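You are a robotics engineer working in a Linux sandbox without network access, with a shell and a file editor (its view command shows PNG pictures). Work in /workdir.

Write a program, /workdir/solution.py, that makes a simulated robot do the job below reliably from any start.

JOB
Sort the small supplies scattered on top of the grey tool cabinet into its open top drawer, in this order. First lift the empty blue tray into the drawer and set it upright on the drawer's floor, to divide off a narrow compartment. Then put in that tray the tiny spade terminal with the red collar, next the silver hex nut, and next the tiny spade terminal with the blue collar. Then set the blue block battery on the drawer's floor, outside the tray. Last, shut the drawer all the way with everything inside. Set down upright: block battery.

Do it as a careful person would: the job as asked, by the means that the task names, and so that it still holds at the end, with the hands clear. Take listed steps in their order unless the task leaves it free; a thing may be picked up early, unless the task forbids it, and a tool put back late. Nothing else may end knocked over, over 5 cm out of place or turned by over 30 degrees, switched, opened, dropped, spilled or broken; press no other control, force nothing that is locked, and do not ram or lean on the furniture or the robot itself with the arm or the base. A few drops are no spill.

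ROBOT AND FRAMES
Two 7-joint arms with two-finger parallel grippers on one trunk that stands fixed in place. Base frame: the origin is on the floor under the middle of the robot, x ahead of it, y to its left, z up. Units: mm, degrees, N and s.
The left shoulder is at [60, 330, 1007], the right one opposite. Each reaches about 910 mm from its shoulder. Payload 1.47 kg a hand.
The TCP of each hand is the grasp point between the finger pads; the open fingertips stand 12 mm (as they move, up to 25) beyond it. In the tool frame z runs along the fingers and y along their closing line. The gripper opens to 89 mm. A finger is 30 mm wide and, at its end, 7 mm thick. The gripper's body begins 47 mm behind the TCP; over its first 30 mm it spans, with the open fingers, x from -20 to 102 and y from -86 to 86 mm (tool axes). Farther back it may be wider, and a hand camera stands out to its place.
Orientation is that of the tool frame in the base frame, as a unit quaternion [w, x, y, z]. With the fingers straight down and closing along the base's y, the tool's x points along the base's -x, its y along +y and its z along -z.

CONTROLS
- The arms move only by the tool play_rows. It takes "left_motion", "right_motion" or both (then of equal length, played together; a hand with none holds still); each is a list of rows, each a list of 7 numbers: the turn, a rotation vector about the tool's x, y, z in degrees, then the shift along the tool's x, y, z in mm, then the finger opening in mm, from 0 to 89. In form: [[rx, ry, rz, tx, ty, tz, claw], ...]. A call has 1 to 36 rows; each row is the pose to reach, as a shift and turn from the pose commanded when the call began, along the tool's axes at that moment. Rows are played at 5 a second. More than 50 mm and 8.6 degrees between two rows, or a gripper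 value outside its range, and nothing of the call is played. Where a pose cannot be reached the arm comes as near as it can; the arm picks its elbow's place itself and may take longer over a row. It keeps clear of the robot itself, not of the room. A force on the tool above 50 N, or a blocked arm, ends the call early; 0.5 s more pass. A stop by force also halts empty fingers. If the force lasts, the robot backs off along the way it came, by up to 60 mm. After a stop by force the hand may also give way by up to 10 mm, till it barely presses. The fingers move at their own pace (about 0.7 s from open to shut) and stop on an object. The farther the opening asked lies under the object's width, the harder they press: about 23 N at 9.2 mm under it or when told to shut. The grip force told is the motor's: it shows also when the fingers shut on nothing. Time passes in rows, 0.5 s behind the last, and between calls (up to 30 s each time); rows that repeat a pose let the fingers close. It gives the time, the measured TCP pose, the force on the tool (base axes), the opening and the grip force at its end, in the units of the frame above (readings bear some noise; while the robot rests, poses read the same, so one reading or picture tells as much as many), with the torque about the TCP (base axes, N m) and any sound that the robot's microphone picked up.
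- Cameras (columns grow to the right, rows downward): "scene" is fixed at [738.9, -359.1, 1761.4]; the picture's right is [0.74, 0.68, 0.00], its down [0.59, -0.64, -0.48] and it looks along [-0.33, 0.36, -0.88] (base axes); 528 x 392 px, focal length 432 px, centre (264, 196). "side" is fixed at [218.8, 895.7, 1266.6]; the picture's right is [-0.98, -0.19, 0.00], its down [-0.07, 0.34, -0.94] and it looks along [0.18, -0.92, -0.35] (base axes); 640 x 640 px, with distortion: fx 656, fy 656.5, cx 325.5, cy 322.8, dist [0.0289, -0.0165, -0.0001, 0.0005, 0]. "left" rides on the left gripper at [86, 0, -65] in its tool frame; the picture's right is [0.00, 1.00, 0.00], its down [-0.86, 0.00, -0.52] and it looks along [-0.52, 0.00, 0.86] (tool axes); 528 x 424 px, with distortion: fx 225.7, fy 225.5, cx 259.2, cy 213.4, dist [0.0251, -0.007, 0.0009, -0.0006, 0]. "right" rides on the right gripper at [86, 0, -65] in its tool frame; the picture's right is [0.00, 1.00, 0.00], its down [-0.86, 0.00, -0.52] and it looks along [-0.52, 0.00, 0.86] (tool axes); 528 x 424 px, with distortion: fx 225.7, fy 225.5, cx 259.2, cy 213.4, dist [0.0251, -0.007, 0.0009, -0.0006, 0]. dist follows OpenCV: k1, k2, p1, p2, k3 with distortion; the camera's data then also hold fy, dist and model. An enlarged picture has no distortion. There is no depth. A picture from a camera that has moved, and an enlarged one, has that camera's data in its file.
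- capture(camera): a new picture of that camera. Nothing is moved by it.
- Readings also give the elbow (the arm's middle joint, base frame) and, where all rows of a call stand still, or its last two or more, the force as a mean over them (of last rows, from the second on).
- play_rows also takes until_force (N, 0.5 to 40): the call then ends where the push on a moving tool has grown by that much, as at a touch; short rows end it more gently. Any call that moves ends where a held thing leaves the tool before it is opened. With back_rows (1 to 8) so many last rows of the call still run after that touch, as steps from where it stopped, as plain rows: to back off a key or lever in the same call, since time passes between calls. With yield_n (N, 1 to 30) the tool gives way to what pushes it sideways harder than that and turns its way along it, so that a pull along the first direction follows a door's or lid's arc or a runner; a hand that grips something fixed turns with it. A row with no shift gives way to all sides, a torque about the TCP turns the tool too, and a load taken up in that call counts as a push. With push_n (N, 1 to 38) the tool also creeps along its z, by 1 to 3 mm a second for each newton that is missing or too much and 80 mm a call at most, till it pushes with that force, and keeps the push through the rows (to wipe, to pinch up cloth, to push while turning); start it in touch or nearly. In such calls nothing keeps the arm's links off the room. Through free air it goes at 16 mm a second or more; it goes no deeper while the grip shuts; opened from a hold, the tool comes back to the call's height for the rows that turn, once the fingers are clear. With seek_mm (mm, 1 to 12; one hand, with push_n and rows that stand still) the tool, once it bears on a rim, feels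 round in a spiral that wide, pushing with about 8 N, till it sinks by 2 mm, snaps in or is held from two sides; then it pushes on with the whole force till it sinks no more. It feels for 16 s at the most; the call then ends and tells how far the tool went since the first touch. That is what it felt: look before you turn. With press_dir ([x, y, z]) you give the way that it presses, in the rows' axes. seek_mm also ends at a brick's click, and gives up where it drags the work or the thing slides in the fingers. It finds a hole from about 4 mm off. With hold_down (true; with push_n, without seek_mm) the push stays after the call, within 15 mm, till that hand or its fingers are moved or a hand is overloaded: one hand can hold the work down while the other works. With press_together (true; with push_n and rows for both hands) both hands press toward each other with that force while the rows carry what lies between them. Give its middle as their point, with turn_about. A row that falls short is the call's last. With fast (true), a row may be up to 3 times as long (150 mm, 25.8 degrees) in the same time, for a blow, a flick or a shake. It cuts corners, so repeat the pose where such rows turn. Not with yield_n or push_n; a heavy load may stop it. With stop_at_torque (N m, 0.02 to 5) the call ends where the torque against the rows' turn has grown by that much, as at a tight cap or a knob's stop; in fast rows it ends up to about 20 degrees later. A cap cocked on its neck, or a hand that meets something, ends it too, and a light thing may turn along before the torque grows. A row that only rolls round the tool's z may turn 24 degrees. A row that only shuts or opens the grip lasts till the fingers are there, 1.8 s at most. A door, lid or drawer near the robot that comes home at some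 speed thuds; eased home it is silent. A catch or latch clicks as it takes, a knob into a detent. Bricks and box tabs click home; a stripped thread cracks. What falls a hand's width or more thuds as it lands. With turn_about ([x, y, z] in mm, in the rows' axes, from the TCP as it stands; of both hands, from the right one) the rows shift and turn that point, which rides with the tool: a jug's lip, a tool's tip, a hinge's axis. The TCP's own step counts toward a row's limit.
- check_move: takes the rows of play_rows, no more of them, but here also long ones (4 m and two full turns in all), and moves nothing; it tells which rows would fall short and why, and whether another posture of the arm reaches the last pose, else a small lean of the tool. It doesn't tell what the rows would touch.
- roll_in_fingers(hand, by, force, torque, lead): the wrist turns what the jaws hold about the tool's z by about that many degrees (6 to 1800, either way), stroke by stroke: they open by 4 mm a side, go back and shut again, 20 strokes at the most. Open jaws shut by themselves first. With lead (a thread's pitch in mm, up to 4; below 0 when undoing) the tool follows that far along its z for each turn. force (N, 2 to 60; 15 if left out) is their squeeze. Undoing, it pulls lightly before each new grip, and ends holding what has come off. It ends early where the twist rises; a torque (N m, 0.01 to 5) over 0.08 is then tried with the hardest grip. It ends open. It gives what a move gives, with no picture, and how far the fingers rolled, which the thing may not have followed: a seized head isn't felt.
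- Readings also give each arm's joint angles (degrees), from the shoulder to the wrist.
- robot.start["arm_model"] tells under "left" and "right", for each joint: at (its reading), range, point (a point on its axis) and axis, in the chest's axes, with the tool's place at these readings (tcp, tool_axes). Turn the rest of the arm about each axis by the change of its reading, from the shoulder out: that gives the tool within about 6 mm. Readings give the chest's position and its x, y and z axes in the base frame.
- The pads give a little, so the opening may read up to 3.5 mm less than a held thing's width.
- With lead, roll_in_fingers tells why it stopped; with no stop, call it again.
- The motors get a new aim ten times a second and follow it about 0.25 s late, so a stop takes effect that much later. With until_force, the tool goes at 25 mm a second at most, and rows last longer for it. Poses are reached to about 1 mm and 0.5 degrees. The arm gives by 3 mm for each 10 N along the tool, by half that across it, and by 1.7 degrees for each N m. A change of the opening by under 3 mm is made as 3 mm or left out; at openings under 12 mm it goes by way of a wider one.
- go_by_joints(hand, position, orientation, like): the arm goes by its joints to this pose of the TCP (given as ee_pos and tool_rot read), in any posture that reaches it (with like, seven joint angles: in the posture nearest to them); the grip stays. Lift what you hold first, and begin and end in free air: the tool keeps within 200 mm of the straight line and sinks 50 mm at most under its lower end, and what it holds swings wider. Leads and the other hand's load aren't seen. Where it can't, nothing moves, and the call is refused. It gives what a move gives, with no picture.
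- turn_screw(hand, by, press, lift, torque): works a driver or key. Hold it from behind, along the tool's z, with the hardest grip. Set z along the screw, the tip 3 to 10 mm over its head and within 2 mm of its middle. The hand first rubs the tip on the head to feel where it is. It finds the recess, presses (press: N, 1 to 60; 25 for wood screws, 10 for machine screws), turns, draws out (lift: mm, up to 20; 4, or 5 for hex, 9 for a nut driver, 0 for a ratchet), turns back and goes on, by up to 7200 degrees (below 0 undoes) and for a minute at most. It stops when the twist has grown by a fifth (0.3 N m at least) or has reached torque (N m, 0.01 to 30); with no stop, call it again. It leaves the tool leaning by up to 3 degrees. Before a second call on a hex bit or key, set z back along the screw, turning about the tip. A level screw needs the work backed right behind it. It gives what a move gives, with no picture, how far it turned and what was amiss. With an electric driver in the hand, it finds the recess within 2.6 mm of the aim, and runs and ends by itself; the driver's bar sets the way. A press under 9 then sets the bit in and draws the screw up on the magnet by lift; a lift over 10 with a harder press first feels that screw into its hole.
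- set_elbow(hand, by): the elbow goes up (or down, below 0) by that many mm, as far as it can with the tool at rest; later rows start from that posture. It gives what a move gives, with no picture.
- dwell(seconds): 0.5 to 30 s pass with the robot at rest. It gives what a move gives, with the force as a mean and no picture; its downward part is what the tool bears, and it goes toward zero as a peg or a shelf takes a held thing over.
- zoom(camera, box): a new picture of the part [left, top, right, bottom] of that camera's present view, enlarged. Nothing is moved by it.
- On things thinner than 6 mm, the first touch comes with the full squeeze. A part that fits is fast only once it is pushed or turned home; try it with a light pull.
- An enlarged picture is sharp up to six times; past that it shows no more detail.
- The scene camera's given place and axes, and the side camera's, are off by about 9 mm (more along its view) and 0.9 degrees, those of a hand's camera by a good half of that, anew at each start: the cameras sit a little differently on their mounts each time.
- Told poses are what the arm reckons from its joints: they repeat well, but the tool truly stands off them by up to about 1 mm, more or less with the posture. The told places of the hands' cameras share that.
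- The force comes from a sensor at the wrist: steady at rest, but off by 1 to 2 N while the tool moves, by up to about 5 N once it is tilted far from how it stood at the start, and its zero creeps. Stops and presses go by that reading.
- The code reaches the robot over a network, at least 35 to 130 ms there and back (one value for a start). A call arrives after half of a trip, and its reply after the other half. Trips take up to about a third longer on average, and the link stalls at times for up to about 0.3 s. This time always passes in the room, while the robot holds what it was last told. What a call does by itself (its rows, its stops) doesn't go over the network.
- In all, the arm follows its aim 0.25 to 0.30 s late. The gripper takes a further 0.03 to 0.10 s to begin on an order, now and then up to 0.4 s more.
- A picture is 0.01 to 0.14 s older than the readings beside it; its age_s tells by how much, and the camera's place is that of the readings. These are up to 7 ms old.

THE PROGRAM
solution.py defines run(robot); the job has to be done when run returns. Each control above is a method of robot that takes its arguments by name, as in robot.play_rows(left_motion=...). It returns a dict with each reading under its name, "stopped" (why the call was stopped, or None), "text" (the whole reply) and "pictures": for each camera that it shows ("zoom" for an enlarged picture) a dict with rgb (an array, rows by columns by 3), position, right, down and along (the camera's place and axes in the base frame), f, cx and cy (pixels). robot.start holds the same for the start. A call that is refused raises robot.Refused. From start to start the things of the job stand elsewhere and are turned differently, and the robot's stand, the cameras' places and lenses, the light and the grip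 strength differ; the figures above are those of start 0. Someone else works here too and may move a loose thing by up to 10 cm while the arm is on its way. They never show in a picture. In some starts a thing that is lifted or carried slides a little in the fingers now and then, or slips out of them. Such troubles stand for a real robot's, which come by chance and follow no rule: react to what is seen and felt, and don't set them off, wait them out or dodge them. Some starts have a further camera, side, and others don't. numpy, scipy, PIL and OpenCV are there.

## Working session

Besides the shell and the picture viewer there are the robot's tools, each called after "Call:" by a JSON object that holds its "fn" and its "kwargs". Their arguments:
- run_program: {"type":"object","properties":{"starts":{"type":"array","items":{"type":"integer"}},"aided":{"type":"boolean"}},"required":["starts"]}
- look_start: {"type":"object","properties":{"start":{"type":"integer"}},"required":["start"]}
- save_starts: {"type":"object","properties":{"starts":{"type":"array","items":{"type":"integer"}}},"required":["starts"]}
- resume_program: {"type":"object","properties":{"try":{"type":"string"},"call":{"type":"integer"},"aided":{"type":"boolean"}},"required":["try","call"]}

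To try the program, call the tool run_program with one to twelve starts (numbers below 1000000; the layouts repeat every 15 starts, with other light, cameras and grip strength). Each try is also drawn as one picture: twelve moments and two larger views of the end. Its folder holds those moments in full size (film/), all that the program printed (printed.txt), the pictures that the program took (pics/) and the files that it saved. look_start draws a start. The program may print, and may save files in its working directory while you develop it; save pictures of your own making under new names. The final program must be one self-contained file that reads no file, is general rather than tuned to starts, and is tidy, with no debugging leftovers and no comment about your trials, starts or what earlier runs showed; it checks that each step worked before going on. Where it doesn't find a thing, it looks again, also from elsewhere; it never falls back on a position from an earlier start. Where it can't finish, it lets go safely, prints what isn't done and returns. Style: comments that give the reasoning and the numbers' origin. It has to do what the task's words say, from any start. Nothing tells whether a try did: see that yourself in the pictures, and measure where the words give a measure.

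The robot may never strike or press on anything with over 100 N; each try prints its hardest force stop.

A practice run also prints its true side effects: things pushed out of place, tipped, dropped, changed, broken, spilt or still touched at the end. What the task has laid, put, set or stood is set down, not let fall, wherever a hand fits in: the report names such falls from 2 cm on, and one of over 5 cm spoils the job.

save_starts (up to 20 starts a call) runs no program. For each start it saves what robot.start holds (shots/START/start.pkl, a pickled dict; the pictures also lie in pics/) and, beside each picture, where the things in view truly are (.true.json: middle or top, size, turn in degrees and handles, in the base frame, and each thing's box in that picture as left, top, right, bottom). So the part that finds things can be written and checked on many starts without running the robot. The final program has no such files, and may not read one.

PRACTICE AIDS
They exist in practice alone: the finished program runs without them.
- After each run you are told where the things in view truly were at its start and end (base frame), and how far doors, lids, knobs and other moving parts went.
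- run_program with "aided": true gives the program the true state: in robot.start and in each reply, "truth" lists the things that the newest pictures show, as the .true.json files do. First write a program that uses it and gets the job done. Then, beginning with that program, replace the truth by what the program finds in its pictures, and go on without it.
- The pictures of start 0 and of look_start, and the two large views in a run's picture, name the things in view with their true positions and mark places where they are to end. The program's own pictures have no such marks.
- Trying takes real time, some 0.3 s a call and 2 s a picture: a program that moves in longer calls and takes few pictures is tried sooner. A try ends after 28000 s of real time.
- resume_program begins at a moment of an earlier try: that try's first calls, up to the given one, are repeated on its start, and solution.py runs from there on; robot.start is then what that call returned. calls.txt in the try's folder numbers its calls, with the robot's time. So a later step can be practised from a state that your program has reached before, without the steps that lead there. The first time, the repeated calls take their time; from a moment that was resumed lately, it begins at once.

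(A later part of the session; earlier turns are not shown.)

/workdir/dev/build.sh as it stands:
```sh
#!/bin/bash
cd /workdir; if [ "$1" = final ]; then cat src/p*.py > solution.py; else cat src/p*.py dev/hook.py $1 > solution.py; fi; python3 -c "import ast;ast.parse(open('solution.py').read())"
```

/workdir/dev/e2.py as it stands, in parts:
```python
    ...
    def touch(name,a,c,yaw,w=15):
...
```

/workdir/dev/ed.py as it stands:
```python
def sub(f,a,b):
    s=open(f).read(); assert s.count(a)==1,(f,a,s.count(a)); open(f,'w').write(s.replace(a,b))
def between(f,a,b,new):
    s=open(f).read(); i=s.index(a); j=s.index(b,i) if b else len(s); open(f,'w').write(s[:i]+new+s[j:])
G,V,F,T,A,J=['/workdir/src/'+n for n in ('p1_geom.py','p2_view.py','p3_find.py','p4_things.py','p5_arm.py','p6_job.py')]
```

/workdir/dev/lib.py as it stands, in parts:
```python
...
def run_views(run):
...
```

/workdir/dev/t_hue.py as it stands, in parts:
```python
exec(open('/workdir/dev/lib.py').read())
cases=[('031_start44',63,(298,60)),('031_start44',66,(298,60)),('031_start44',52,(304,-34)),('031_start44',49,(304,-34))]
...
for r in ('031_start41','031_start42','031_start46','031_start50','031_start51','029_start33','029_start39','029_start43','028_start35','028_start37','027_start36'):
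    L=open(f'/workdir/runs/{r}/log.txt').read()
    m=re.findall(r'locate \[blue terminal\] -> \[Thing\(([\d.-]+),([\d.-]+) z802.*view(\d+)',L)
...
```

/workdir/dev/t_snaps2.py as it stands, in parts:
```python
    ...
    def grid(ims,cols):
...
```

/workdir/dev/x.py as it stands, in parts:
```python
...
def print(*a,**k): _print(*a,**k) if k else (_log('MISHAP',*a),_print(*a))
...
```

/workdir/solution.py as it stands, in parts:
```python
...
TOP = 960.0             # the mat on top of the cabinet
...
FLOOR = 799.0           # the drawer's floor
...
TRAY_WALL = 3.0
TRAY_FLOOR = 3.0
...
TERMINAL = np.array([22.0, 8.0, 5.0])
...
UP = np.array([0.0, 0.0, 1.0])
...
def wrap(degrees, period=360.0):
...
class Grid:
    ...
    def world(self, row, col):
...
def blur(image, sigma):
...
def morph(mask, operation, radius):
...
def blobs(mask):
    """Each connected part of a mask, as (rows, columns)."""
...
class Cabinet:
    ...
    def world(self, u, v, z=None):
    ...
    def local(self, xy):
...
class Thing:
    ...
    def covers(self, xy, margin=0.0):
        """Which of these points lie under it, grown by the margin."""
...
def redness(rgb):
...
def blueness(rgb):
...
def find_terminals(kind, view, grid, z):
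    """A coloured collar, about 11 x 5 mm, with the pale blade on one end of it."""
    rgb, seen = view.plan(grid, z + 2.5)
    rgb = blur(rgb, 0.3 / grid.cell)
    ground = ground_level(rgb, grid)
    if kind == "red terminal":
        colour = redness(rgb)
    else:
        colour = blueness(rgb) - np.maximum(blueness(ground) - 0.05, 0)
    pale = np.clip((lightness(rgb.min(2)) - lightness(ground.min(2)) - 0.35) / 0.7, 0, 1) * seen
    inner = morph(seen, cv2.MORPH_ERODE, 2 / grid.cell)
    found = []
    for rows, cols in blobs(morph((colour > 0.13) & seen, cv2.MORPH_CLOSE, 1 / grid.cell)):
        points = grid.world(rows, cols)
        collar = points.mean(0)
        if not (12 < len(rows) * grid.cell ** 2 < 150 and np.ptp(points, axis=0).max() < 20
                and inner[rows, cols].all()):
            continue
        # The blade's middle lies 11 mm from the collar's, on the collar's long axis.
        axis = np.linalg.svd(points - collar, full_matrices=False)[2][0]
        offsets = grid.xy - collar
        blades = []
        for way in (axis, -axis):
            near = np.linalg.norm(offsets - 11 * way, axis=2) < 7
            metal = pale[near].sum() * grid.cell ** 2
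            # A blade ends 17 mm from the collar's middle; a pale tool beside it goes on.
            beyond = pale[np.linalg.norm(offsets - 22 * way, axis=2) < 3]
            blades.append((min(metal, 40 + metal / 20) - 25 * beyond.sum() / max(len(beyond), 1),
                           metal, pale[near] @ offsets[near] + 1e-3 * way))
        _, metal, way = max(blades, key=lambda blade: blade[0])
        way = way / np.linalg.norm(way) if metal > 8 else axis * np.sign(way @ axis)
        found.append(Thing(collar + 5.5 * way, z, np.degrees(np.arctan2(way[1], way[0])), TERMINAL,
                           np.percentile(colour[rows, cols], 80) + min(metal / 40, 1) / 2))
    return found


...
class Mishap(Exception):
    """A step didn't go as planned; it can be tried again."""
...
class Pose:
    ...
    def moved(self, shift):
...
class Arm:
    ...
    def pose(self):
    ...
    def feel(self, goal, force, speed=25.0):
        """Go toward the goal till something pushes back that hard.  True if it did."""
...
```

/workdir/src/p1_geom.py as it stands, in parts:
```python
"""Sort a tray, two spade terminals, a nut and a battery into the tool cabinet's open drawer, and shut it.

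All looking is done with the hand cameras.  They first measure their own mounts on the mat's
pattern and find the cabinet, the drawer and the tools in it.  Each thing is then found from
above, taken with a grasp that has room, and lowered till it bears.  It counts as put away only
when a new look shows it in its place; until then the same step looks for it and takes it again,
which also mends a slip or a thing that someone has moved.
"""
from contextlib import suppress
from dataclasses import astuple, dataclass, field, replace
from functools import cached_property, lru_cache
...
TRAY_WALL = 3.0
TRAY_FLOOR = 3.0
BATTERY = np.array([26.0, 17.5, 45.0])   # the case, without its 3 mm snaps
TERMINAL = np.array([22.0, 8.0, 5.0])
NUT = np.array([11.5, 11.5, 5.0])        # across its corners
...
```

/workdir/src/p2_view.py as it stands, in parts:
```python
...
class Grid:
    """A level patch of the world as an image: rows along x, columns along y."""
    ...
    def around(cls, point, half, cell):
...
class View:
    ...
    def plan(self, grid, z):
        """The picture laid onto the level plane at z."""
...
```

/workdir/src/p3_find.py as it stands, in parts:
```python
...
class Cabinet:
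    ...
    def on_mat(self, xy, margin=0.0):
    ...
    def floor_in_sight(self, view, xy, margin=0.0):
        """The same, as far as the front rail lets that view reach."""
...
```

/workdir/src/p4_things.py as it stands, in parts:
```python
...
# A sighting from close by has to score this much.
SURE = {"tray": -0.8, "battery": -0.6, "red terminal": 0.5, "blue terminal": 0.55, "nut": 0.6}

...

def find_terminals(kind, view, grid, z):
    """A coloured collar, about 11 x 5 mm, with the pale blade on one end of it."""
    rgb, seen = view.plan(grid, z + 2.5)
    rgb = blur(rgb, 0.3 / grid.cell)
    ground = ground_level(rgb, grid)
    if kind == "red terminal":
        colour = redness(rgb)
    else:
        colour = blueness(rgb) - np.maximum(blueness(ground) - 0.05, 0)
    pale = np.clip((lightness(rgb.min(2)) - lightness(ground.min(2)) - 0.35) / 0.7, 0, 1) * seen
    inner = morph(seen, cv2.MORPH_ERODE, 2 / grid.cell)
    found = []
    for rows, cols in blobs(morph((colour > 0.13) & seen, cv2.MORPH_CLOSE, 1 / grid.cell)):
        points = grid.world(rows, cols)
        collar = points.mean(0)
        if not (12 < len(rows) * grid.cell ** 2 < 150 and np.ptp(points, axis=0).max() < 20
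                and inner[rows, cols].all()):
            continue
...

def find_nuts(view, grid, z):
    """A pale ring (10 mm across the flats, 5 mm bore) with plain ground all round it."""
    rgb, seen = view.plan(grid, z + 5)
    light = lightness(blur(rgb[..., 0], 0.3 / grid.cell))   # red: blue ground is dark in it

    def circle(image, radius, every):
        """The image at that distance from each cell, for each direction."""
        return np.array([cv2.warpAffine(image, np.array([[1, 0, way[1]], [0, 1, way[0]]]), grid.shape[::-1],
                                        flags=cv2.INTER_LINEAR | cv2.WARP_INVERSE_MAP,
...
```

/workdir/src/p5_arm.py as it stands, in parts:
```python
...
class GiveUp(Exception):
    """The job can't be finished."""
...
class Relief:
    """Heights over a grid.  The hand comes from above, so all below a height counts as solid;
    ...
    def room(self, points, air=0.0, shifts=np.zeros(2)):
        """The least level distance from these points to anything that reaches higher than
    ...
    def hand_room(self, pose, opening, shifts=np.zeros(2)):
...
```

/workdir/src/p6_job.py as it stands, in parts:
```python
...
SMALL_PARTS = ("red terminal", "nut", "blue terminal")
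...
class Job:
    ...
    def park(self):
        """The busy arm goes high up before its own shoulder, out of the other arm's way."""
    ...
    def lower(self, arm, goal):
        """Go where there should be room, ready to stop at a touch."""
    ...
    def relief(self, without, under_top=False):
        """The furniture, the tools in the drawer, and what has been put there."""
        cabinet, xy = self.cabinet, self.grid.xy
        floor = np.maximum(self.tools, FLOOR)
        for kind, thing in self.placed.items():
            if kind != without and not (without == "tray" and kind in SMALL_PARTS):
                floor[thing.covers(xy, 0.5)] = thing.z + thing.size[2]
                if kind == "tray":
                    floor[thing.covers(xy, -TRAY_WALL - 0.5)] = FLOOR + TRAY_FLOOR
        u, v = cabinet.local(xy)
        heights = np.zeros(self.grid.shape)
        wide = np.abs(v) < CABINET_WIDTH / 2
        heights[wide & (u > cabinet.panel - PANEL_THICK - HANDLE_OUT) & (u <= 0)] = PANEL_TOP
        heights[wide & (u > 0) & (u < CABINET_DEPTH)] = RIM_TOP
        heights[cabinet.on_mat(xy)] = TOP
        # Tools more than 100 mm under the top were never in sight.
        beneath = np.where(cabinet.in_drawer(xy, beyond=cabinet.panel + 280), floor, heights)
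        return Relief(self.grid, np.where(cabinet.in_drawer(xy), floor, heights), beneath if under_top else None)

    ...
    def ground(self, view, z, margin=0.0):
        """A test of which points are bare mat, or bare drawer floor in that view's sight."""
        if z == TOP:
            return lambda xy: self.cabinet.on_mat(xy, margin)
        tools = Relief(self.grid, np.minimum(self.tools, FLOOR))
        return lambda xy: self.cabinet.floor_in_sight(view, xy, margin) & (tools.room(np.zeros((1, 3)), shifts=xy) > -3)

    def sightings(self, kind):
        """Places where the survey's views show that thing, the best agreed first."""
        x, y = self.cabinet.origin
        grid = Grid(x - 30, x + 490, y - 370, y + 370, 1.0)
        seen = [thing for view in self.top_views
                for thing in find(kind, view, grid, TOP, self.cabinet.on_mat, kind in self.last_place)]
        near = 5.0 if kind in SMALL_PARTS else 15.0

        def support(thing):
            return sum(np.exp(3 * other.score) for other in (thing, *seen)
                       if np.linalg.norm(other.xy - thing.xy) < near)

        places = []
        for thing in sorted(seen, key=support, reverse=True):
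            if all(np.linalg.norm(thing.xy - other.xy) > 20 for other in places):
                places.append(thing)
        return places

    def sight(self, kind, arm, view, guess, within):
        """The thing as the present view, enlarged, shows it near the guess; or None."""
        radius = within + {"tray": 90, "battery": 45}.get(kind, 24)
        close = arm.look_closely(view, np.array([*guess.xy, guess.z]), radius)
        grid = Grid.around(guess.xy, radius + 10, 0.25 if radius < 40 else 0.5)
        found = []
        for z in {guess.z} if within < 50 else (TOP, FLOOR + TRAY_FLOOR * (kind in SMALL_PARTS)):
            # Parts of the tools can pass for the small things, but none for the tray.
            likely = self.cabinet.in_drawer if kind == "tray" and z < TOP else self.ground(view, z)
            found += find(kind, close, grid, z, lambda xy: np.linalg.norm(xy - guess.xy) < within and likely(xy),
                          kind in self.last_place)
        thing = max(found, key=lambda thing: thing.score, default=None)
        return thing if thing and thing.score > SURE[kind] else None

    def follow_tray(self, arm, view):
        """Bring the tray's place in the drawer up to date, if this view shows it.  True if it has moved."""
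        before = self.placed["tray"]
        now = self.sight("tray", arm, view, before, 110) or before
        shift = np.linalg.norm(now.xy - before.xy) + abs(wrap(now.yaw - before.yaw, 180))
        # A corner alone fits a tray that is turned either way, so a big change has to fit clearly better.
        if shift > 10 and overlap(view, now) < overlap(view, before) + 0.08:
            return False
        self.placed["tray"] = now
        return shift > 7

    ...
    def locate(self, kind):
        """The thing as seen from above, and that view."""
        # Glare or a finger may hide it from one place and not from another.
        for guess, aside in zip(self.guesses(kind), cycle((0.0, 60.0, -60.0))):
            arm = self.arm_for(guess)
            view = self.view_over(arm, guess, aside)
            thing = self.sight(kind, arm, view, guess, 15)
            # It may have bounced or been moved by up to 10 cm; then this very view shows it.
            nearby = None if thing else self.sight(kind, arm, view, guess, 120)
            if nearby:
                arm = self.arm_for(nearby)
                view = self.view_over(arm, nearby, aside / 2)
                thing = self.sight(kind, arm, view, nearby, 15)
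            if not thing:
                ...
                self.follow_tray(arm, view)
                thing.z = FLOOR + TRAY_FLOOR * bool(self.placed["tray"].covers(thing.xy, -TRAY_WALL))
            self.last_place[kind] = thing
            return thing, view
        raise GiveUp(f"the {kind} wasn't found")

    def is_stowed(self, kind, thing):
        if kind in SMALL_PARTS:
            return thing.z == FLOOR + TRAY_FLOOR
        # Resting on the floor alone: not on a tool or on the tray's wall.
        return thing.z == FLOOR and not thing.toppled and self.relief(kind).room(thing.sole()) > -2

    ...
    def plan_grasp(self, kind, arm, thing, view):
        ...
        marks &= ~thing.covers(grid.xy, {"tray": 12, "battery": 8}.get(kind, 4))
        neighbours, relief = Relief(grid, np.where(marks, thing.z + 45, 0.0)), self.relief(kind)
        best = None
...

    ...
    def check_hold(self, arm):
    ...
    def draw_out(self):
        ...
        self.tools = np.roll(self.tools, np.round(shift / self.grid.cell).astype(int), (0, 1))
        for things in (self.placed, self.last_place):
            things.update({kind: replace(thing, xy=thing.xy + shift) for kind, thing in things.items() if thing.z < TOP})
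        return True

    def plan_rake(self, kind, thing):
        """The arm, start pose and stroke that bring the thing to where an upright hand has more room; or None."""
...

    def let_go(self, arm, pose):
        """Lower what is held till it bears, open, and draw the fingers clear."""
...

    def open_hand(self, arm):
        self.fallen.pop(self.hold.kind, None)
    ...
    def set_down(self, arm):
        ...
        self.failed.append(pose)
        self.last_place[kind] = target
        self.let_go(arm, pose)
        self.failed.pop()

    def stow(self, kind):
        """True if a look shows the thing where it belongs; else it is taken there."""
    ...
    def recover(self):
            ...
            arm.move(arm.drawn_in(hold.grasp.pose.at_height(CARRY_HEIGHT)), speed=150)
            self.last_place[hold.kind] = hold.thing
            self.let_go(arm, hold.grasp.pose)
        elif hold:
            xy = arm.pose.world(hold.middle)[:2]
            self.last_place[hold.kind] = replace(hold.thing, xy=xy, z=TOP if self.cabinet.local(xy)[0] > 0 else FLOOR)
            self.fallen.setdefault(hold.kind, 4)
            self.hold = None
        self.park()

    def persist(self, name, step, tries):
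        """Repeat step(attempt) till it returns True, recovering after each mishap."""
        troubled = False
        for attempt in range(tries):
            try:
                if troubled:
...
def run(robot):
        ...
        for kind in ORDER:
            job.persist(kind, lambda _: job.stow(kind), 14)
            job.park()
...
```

View /workdir/dev/v.png

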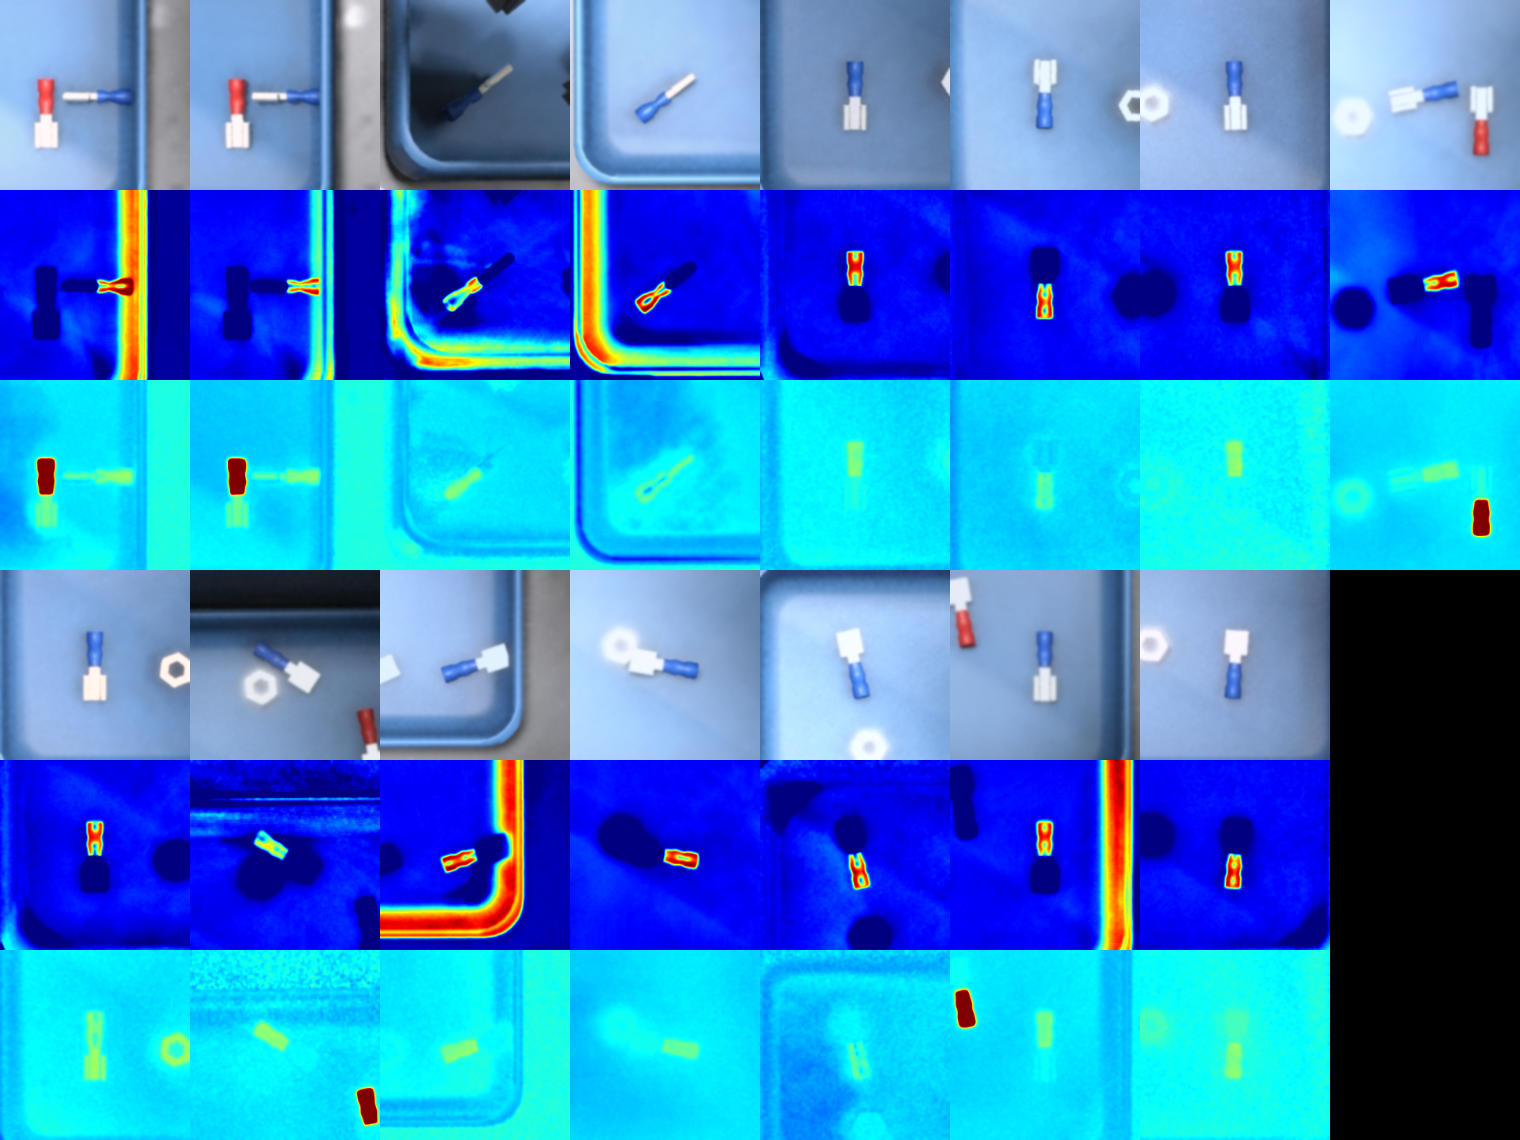

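```bash
cd /workdir && cp solution.py old/solution_031.py && cat > /tmp/e.py <<'E'
exec(open('/workdir/dev/ed.py').read())
sub(T,'''    if kind == "red terminal":
        colour = redness(rgb)
    else:
        colour = blueness(rgb) - np.maximum(blueness(ground) - 0.05, 0)
''','''    if kind == "red terminal":
        colour = redness(rgb)
        masks = [colour > 0.13]
    else:
        colour = blueness(rgb) - np.maximum(blueness(ground) - 0.05, 0)
        # The tray's wall is as deep a blue as a collar that touches it, but a greener one.
        red, green, blue = cv2.split(blur(rgb, 0.4 / grid.cell))
        masks = [colour > 0.13, (colour > 0.13) & (0.6 * red + 0.4 * blue - green > 0.015 * (blue + 20))]
''')
sub(T,'''    for rows, cols in blobs(morph((colour > 0.13) & seen, cv2.MORPH_CLOSE, 1 / grid.cell)):
        points = grid.world(rows, cols)
''','''    for rows, cols in (blob for mask in masks[:1 if z == TOP else 2]
                       for blob in blobs(morph(mask & seen, cv2.MORPH_CLOSE, 1 / grid.cell))):
        points = grid.world(rows, cols)
''')
sub(T,'''        found.append(Thing(collar + 5.5 * way, z, np.degrees(np.arctan2(way[1], way[0])), TERMINAL,
                           np.percentile(colour[rows, cols], 80) + min(metal / 40, 1) / 2))''',
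'''        # A blade shows 40 square mm or more; one that has fallen may lie on its edge and show half of that.
        found.append(Thing(collar + 5.5 * way, z, np.degrees(np.arctan2(way[1], way[0])), TERMINAL,
                           np.percentile(colour[rows, cols], 80) + min(metal / (40 if z == TOP else 20), 1) / 2))''')
sub(J,'''        self.placed["tray"] = now
''','''        self.placed["tray"] = replace(now, yaw=before.yaw + wrap(now.yaw - before.yaw, 180))
''')
between(J,'    def let_go(self','    def open_hand(','''    def descend(self, arm, pose):
        """Down to just over a setting pose.  The battery may have slid by all of the 28 mm that were held."""
        self.lower(arm, pose.moved((32 if self.hold.kind == "battery" else 22) * UP))

    def let_go(self, arm, pose):
        """Go the last of the way to the ground, open, and draw the fingers clear."""
        self.check_hold(arm)
        if "terminal" in self.hold.kind:
            # It can't bear the push that the wrist needs to feel it: the blade twists and wedges in the
            # fingertips.  So it is freed just over the ground, by what the arm's reckoning may be out.
            arm.feel(pose.moved(3.5 * UP), 2.5, speed=15)
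        else:
            # It bears early if it has slid in the fingers; so an early touch counts when it repeats.
            for _ in range(2):
                if not arm.feel(pose.moved(-12 * UP), 4.0, speed=10):
                    raise Mishap("nothing was felt under it")
                if arm.pose.position[2] < pose.position[2] + 5:
                    break
        self.check_hold(arm)
        self.open_hand(arm)

''')
sub(J,'''        self.last_place[kind] = target
        self.let_go(arm, pose)
''','''        self.last_place[kind] = target
        self.descend(arm, pose)
        self.let_go(arm, pose)
''')
between(J,'            self.last_place[hold.kind] = hold.thing\n','    def persist(','''            self.last_place[hold.kind] = hold.thing
            with suppress(Mishap):      # this place was free, so a touch means that it hangs lower than it did
                self.descend(arm, hold.grasp.pose)
            self.let_go(arm, hold.grasp.pose)
        elif hold:
            middle = arm.pose.world(hold.middle)
            below = self.last_place[hold.kind] = replace(hold.thing, xy=middle[:2], z=self.level(hold.kind, middle[:2]))
            # A fall of 5 cm is no setting down; the arm stops some 10 mm after a loss.
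            if middle[2] - below.middle[2] > 40:
                self.fallen.setdefault(hold.kind, 4)
            self.hold = None
        self.park()

''')
sub(J,'''    def sightings(self, kind):''','''    def level(self, kind, xy):
        """The height of what that thing would rest on there."""
        if self.cabinet.local(xy)[0] > 0:
            return TOP
        return FLOOR + TRAY_FLOOR * bool(kind != "tray" and self.placed["tray"].covers(xy, -TRAY_WALL))

    def sightings(self, kind):''')
E
python3 /tmp/e.py; grep -n "def level" -B3 -A6 src/p6_job.py | head -20
```

```text
276-        tools = Relief(self.grid, np.minimum(self.tools, FLOOR))
277-        return lambda xy: self.cabinet.floor_in_sight(view, xy, margin) & (tools.room(np.zeros((1, 3)), shifts=xy) > -3)
278-
279:    def level(self, kind, xy):
280-        """The height of what that thing would rest on there."""
281-        if self.cabinet.local(xy)[0] > 0:
282-            return TOP
283-        return FLOOR + TRAY_FLOOR * bool(kind != "tray" and self.placed["tray"].covers(xy, -TRAY_WALL))
284-
285-    def sightings(self, kind):
```

```bash
cd /workdir && cat > /tmp/e.py <<'E'
exec(open('/workdir/dev/ed.py').read())
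between(J,'    def level(self','    def sightings(','''    def floor_under(self, kind, xy):
        """The height of the drawer's floor there, or of the tray's."""
        return FLOOR + TRAY_FLOOR * bool(kind != "tray" and self.placed["tray"].covers(xy, -TRAY_WALL))

''')
sub(J,'''                thing.z = FLOOR + TRAY_FLOOR * bool(self.placed["tray"].covers(thing.xy, -TRAY_WALL))
''','''                thing.z = self.floor_under(kind, thing.xy)
''')
sub(J,'''            below = self.last_place[hold.kind] = replace(hold.thing, xy=middle[:2], z=self.level(hold.kind, middle[:2]))
''','''            xy, over_top = middle[:2], middle[2] > TOP - 10 and self.cabinet.local(middle)[0] > 0
            below = replace(hold.thing, xy=xy, z=TOP if over_top else self.floor_under(hold.kind, xy))
            self.last_place[hold.kind] = below
''')
sub(J,'''            return thing, view
        raise GiveUp(f"the {kind} wasn't found")
''','''            return thing, view
        # In the tray a part can lie under another.  If it was last there and is nowhere else, it is still there.
        last = self.last_place.get(kind)
        if kind in SMALL_PARTS and last and self.is_stowed(kind, last) and not self.fallen.get(kind):
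            print(f"{kind}: it can't be made out in the tray, where it last was, and is nowhere else")
            return last, None
        raise GiveUp(f"the {kind} wasn't found")
''')
between(T,'''    if kind == "red terminal":
        colour = redness''','    pale = np.clip','''    if kind == "red terminal":
        colour = redness(rgb)
    else:
        colour = blueness(rgb) - np.maximum(blueness(ground) - 0.05, 0)
    masks = [(colour > 0.13) & seen]
    if kind == "blue terminal" and z < TOP:
        # The tray's wall is as deep a blue as a collar that touches it, but a greener one.
        red, green, blue = cv2.split(blur(rgb, 0.4 / grid.cell))
        masks.append(masks[0] & (0.6 * red + 0.4 * blue - green > 0.015 * (blue + 20)))
''')
sub(T,'''    for rows, cols in (blob for mask in masks[:1 if z == TOP else 2]
                       for blob in blobs(morph(mask & seen, cv2.MORPH_CLOSE, 1 / grid.cell))):
''','''    for rows, cols in (blob for mask in masks for blob in blobs(morph(mask, cv2.MORPH_CLOSE, 1 / grid.cell))):
''')
sub(J,'''job.stow(kind), 14)''','''job.stow(kind), 20)''')
E
python3 /tmp/e.py; cat > dev/t_blue.py <<'E'
exec(open('/workdir/dev/lib.py').read())
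import re,sys
new=find_terminals
ns=dict(globals()); s=open('/workdir/old/src_030/p4_things.py').read(); exec(s[s.index('def find_terminals'):s.index('def find_nuts(')],ns); old=ns['find_terminals']
ims=[];tot=0
for r in sys.argv[1:]:
    V,cab,tools=run_views(r); L=open(r+'/log.txt').read().split('\n')
    x,y=cab.origin; G=Grid(x-340,x+540,y-440,y+440,2.0); TR=Relief(G,np.minimum(tools,FLOOR))
    for k,l in enumerate(L):
        m=re.search(r'> sight \[(blue terminal|red terminal|nut) \w+ view\d+ Thing\(([\d.-]+),([\d.-]+) z(799|802).*\) (\d+)\]',l)
        if not m: continue
        i=int(L[k-1].split()[1]); xy=np.array([float(m[2]),float(m[3])]); w=int(m[5]); rad=w+24
        g=Grid.around(xy,rad+10,0.25 if rad<40 else 0.5)
        for kind in ('blue terminal','red terminal'):
            ok=lambda t:t.score>SURE[kind] and cab.floor_in_sight(V[i],t.xy) and TR.room(np.zeros((1,3)),shifts=t.xy)>-3 and np.linalg.norm(t.xy-xy)<rad
            a=[t for t in old(kind,V[i],g,802) if ok(t)]; b=[t for t in new(kind,V[i],g,802) if ok(t)]; tot+=len(a)
            for t in b:
                if all(np.linalg.norm(t.xy-o.xy)>4 for o in a):
                    a.append(t); im=V[i].plan(Grid.around(t.xy,20,1/3),804.5)[0]; im=np.clip(im[...,::-1]*min(3,200/np.percentile(im,90)),0,255).astype(np.uint8).copy()
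                    cv2.putText(im,'%s%s:%d %.2f'%(kind[0],r[-2:],i,t.score),(2,12),0,0.4,(0,255,255),1); ims.append(im)
print(tot,len(ims))
while len(ims)%12: ims.append(ims[0]*0)
cv2.imwrite('/workdir/dev/v.png',np.vstack([np.hstack(ims[k:k+12]) for k in range(0,min(len(ims),96),12)]))
E
time python3 dev/t_blue.py runs/031* runs/029* runs/028*
```

```text
387 43
real	2m8.650s
user	2m12.121s
sys	0m2.139s
```

View /workdir/dev/v.png

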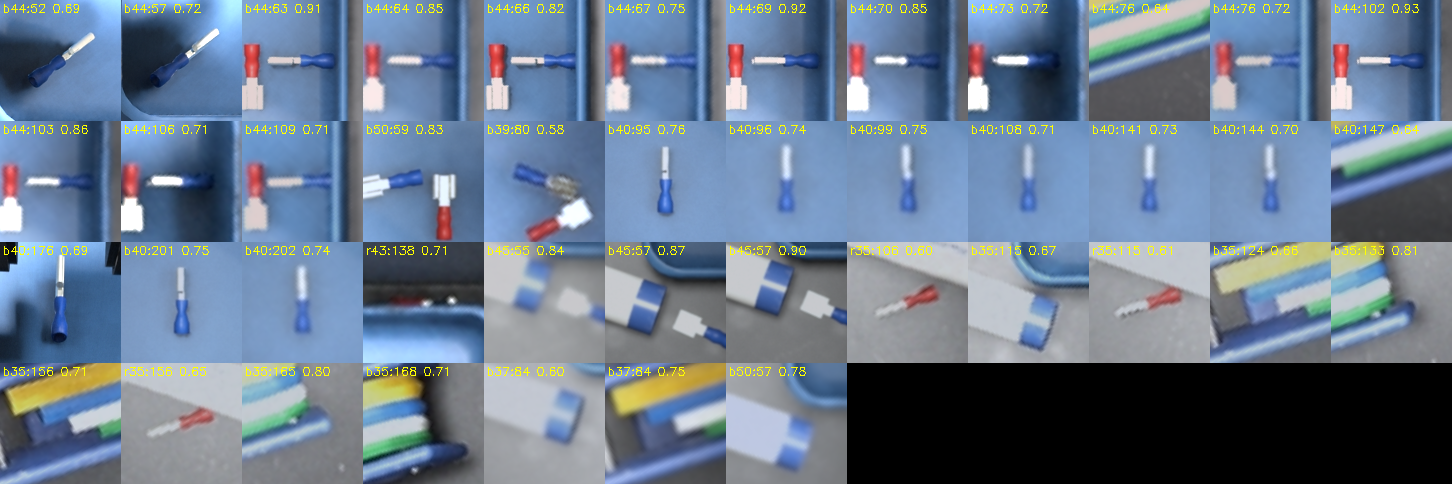

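```bash
cd /workdir && cat > /tmp/e.py <<'E'
exec(open('/workdir/dev/ed.py').read())
sub(T,'''        masks.append(masks[0] & (0.6 * red + 0.4 * blue - green > 0.015 * (blue + 20)))
''','''        in_tray = morph(blueness(ground) > 0.1, cv2.MORPH_DILATE, 6 / grid.cell)
        masks.append(masks[0] & in_tray & (0.6 * red + 0.4 * blue - green > 0.015 * (blue + 20)))
''')
sub(T,'(40 if z == TOP else 20)','(40 if z == TOP else 24)')
E
python3 /tmp/e.py;  time python3 dev/t_blue.py runs/031* runs/029* runs/028*
```

```text
387 54
real	2m14.582s
user	2m18.144s
sys	0m2.068s
```

View /workdir/dev/v.png

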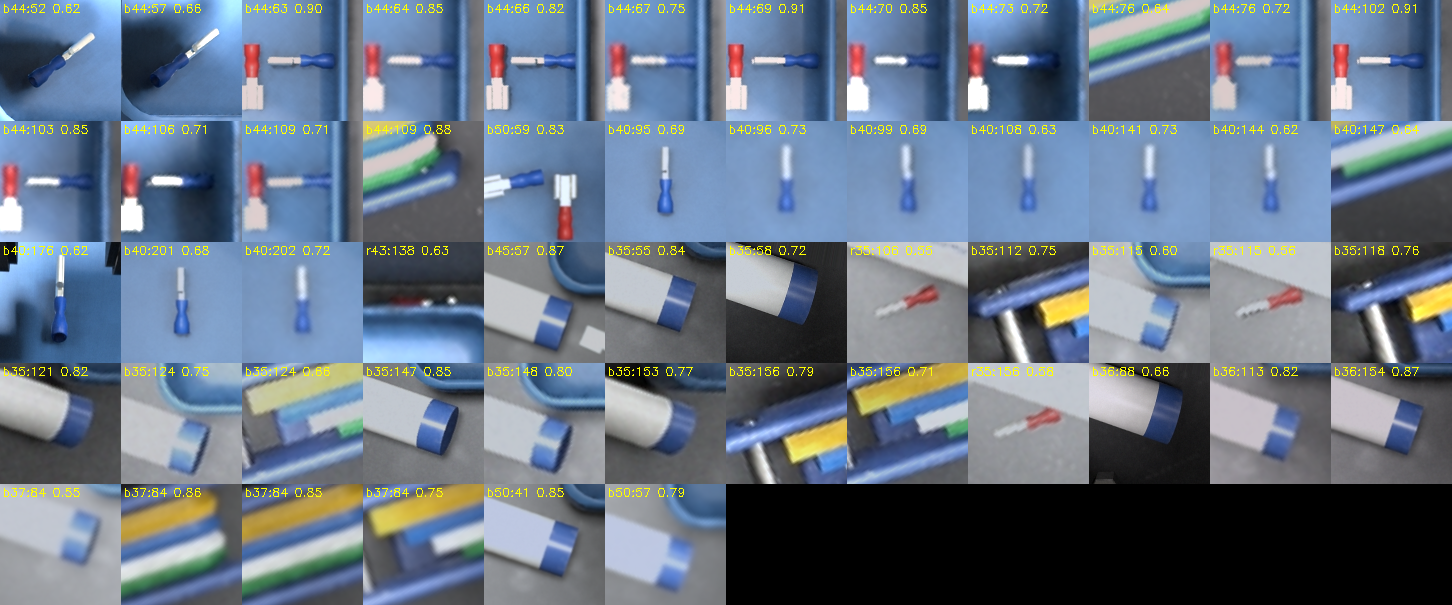

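```bash
cd /workdir && cat > /tmp/e.py <<'E'
exec(open('/workdir/dev/ed.py').read())
sub(T,'''        in_tray = morph(blueness(ground) > 0.1, cv2.MORPH_DILATE, 6 / grid.cell)
        masks.append(masks[0] & in_tray & (0.6''','''        masks.append(masks[0] & (0.6''')
sub(T,'if kind == "blue terminal" and z < TOP:','if kind == "blue terminal" and z == IN_TRAY:')
sub(G,'TRAY_FLOOR = 3.0\n','TRAY_FLOOR = 3.0\nIN_TRAY = FLOOR + TRAY_FLOOR\n')
s=open(J).read()
s=s.replace('''        return FLOOR + TRAY_FLOOR * bool(kind != "tray" and self.placed["tray"].covers(xy, -TRAY_WALL))''','''        return IN_TRAY if kind != "tray" and self.placed["tray"].covers(xy, -TRAY_WALL) else FLOOR''')
s=s.replace('''(TOP, FLOOR + TRAY_FLOOR * (kind in SMALL_PARTS))''','''(TOP, FLOOR, IN_TRAY) if kind in SMALL_PARTS else (TOP, FLOOR)''')
s=s.replace('FLOOR + TRAY_FLOOR','IN_TRAY'); open(J,'w').write(s)
sub(J,'''        """A test of which points are bare mat, or bare drawer floor in that view's sight."""
        if z == TOP:
            return lambda xy: self.cabinet.on_mat(xy, margin)
''','''        """A test of which points are on the mat, in the tray, or on the drawer's floor in that view's sight."""
        if z == TOP:
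            return lambda xy: self.cabinet.on_mat(xy, margin)
        if z == IN_TRAY:
            return lambda xy: self.placed["tray"].covers(xy, -margin)
''')
sub(J,'''        for z in {guess.z} if within < 50 else (TOP, FLOOR, IN_TRAY) if kind in SMALL_PARTS else (TOP, FLOOR):
''','''        levels = [TOP, FLOOR] + [IN_TRAY] * (kind in SMALL_PARTS)
        for z in [guess.z] if within < 50 else levels:
''')
sub(J,'''        neighbours, relief = Relief''','''        if kind != "tray":      # the relief has the tray and what is in it more exactly
            marks &= ~self.placed["tray"].covers(grid.xy, 4)
        neighbours, relief = Relief''')
E
python3 /tmp/e.py; grep -n "IN_TRAY" src/*.py | cut -c1-170
```

```text
src/p1_geom.py:39:IN_TRAY = FLOOR + TRAY_FLOOR
src/p4_things.py:161:    if kind == "blue terminal" and z == IN_TRAY:
src/p6_job.py:260:                    floor[thing.covers(xy, -TRAY_WALL - 0.5)] = IN_TRAY
src/p6_job.py:276:        if z == IN_TRAY:
src/p6_job.py:283:        return IN_TRAY if kind != "tray" and self.placed["tray"].covers(xy, -TRAY_WALL) else FLOOR
src/p6_job.py:309:        levels = [TOP, FLOOR] + [IN_TRAY] * (kind in SMALL_PARTS)
src/p6_job.py:379:            return thing.z == IN_TRAY
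src/p6_job.py:609:                options.append((pose.tips_at(IN_TRAY + 0.5, opening),
src/p6_job.py:610:                                Thing(origin, IN_TRAY, pose.yaw, TERMINAL), 0.3 * abs(pitch)))
```

```bash
cd /workdir && dev/build.sh final && awk 'length>120{print FILENAME": "FNR": "$0}' src/*.py; python3 -m pyflakes solution.py 2>&1 | head; python3 - <<'E'
import ast,re,collections
s=open('/workdir/solution.py').read(); t=ast.parse(s)
names=[n.name for n in ast.walk(t) if isinstance(n,(ast.FunctionDef,ast.ClassDef))]+[x.id for n in t.body if isinstance(n,ast.Assign) for x in n.targets if isinstance(x,ast.Name)]+[a.asname or a.name for n in t.body if isinstance(n,(ast.Import,ast.ImportFrom)) for a in n.names]
for n in set(names):
    if len(re.findall(r'\b'+n+r'\b',s))<2: print('unused',n)
E
```

```text
src/p6_job.py: 114:         pressing = [item for item in sorted(pressing, key=lambda item: item[1]) if relief.hand_room(pose, 0, item[0]) >= 1]
src/p6_job.py: 338:                 places = [self.cabinet.world(u, v) for u in (self.cabinet.panel + 75, 5.0) for v in (-210, -70, 70, 210)]
src/p6_job.py: 505:             things.update({kind: replace(thing, xy=thing.xy + shift) for kind, thing in things.items() if thing.z < TOP})
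src/p6_job.py: 674:             below = self.relief("tray", under_top=True).room(UP[None] * (FLOOR + 1), shifts=cabinet.world(-10.0, across))
python3.13: No module named pyflakes
```

```bash
cd /workdir && cat > /tmp/e.py <<'E'
exec(open('/workdir/dev/ed.py').read())
sub(J,'''        pressing = [item for item in sorted(pressing, key=lambda item: item[1]) if relief.hand_room(pose, 0, item[0]) >= 1]
''','''        pressing = sorted(((xy, cost) for xy, cost in pressing if relief.hand_room(pose, 0, xy) >= 1),
                          key=lambda item: item[1])
''')
sub(J,'''                places = [self.cabinet.world(u, v) for u in (self.cabinet.panel + 75, 5.0) for v in (-210, -70, 70, 210)]
''','''                places = [self.cabinet.world(u, v)
                          for u, v in product((self.cabinet.panel + 75, 5.0), (-210, -70, 70, 210))]
''')
sub(J,'''        for things in (self.placed, self.last_place):
            things.update({kind: replace(thing, xy=thing.xy + shift) for kind, thing in things.items() if thing.z < TOP})
''','''        for things in (self.placed, self.last_place):
            for kind, thing in things.items():
                if thing.z < TOP:
                    things[kind] = replace(thing, xy=thing.xy + shift)
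''')
sub(J,'''            below = self.relief("tray", under_top=True).room(UP[None] * (FLOOR + 1), shifts=cabinet.world(-10.0, across))
''','''            tools = self.relief("tray", under_top=True)
            below = tools.room(UP[None] * (FLOOR + 1), shifts=cabinet.world(-10.0, across))
''')
sub(J,'''        # Tools more than 100 mm under the top were never in sight.
''','''        # The floor was in sight, and is known, up to 280 mm from the front.
''')
between(G,'"""Sort a tray','from contextlib','''"""Sort a tray, two spade terminals, a nut and a battery into the tool cabinet's open drawer, and shut it.

All looking is done with the hand cameras.  They first measure their own mounts on the mat's
pattern and find the cabinet, the drawer and the tools in it.  Each thing is then found from
above, taken with a grasp that has room, and set down by touch.  It counts as put away only
when a new look shows it in its place; until then the same step looks for it and takes it again,
which also mends a slip or a thing that someone has moved.  What has fallen where no grasp fits
is first brought within reach, by opening the drawer wider or by drawing it along with the fingertips.
"""
''')
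E
python3 /tmp/e.py; dev/build.sh; sed -n 600,700p src/p6_job.py
```

```text
    def release_opening(self, arm):
        return round(arm.width + (18 if self.hold.kind == "battery" else 10))

    def plan_setting(self, arm):
        """The hand's pose for putting down what it holds, and how the thing then lies."""
        hold, cabinet, origin = self.hold, self.cabinet, np.zeros(2)
        if hold.kind in SMALL_PARTS:
            tray, opening = self.placed["tray"], self.release_opening(arm)
            spots = tray.xy + Grid(-48, 48, -28, 28, 2.0).xy.reshape(-1, 2) @ turn("z", tray.yaw)[:2, :2].T
            options = []
            for side, pitch in product((0, 90, 180, 270), (0, 12, -12, 24, -24)):
                pose = Pose.putting(hold.middle, np.zeros(3), cabinet.yaw + side, pitch)
                options.append((pose.tips_at(IN_TRAY + 0.5, opening),
                                Thing(origin, IN_TRAY, pose.yaw, TERMINAL), 0.3 * abs(pitch)))
            # In a row, a finger's width apart, so that the last one still finds room.
            slot = tray.xy + 32 * (SMALL_PARTS.index(hold.kind) - 1) * heading(tray.yaw)[:2]
            return self.best_setting(arm, options, spots, slot)
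        plan = None
        if not hold.thing.toppled:
            spots = cabinet.world(*np.meshgrid(np.arange(cabinet.panel + 30, -30, 2.0), np.arange(-260.0, 261, 4)))
            spots = spots.reshape(-1, 2)
            if hold.kind == "battery":
                spots = spots[~self.placed["tray"].covers(spots, 25)]
            targets = [Thing(origin, FLOOR, cabinet.yaw + side, hold.thing.size) for side in (0, 90, 180, 270)]
            plan = self.best_setting(arm, [(hold.setting(target), target, 0.0) for target in targets], spots)
        if plan is None and hold.kind == "battery":
            # By way of the top: stood up if this hold allows it, else laid so that it can be stood up.
            # Both arms reach the middle of the top's front part.
            spots = np.array(self.clearings)
            middle = min(spots, key=lambda xy: np.linalg.norm(xy - cabinet.world(130.0, 0.0)))
            targets = [Thing(origin, TOP, yaw, BATTERY) for yaw in range(0, 360, 20)]
            plan = self.best_setting(arm, [(hold.setting(target), target, 0.0) for target in targets], spots, middle)
            if plan is None:
                self.failed.append(hold.grasp.pose)
                targets = [replace(target, size=hold.thing.size) for target in targets]
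                plan = self.best_setting(arm, [(hold.setting(target), target, -3 * self.ways_to_lean(target, middle))
                                               for target in targets], spots, middle)
        return plan

    def ways_to_lean(self, battery, xy):
        """How many leaning grasps the arms could make if the battery lay there."""
        poses = [(arm, arm.unwound(grasp.pose)) for arm in self.arms.values()
                 for grasp in islice(leaning_grasps(replace(battery, xy=xy)), 0, None, 2)]
        return sum(arm.can_take(pose) and arm.can_go(pose.at_height(CARRY_HEIGHT), pose) for arm, pose in poses)

    def descend(self, arm, pose):
        """Down to just over a setting pose.  The battery may have slid by all of the 28 mm that were held."""
        self.lower(arm, pose.moved((32 if self.hold.kind == "battery" else 22) * UP))

    def let_go(self, arm, pose):
        """Go the last of the way to the ground, open, and draw the fingers clear."""
        self.check_hold(arm)
        if "terminal" in self.hold.kind:
            # It can't bear the push that the wrist needs to feel it: the blade twists and wedges in the
            # fingertips.  So it is freed just over the ground, by what the arm's reckoning may be out.
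            arm.feel(pose.moved(3.5 * UP), 2.5, speed=15)
        else:
            # It bears early if it has slid in the fingers; so an early touch counts when it repeats.
            for _ in range(2):
                if not arm.feel(pose.moved(-12 * UP), 4.0, speed=10):
                    raise Mishap("nothing was felt under it")
                if arm.pose.position[2] < pose.position[2] + 5:
                    break
        self.check_hold(arm)
        self.open_hand(arm)

    def open_hand(self, arm):
        self.fallen.pop(self.hold.kind, None)
        opening, self.hold = self.release_opening(arm), None
        arm.grip(opening)
        arm.move(arm.drawn_in(arm.pose.moved(35 * UP)), speed=50)

    def way_in(self, arm, goal):
        """The legs to a pose over the drawer.  A small part that falls among the tools can't be
        got back, so it is taken over the top's edge where the floor below is clearest."""
        if self.hold.kind in SMALL_PARTS and self.hold.thing.z == TOP:
            cabinet, across = self.cabinet, np.arange(-200.0, 200.0, 5)
            tools = self.relief("tray", under_top=True)
            below = tools.room(UP[None] * (FLOOR + 1), shifts=cabinet.world(-10.0, across))
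            v = across[np.argmax(np.minimum(below, 70) - 0.1 * np.abs(across - cabinet.local(goal.position)[1]))]
            crossing = replace(arm.pose.toward(goal, 0.5), position=cabinet.world(40.0, v, CARRY_HEIGHT))
            if arm.can_go(crossing, goal):
                return crossing, goal
        return (goal,)

    def set_down(self, arm):
        kind = self.hold.kind
        self.rise(arm)
        for attempt in range(3):
            plan = self.plan_setting(arm)
            if plan is None:
                self.failed.append(self.hold.grasp.pose)
                raise Mishap("this hold fits nowhere")
            pose, target = plan
            above = arm.drawn_in(pose.at_height(CARRY_HEIGHT))
            arm.move(*([above] if attempt else self.way_in(arm, above)), speed=150)
            self.check_hold(arm)
            if kind == "tray" or target.z == TOP or not self.follow_tray(arm, arm.look()):
                break
        self.failed.append(pose)
```

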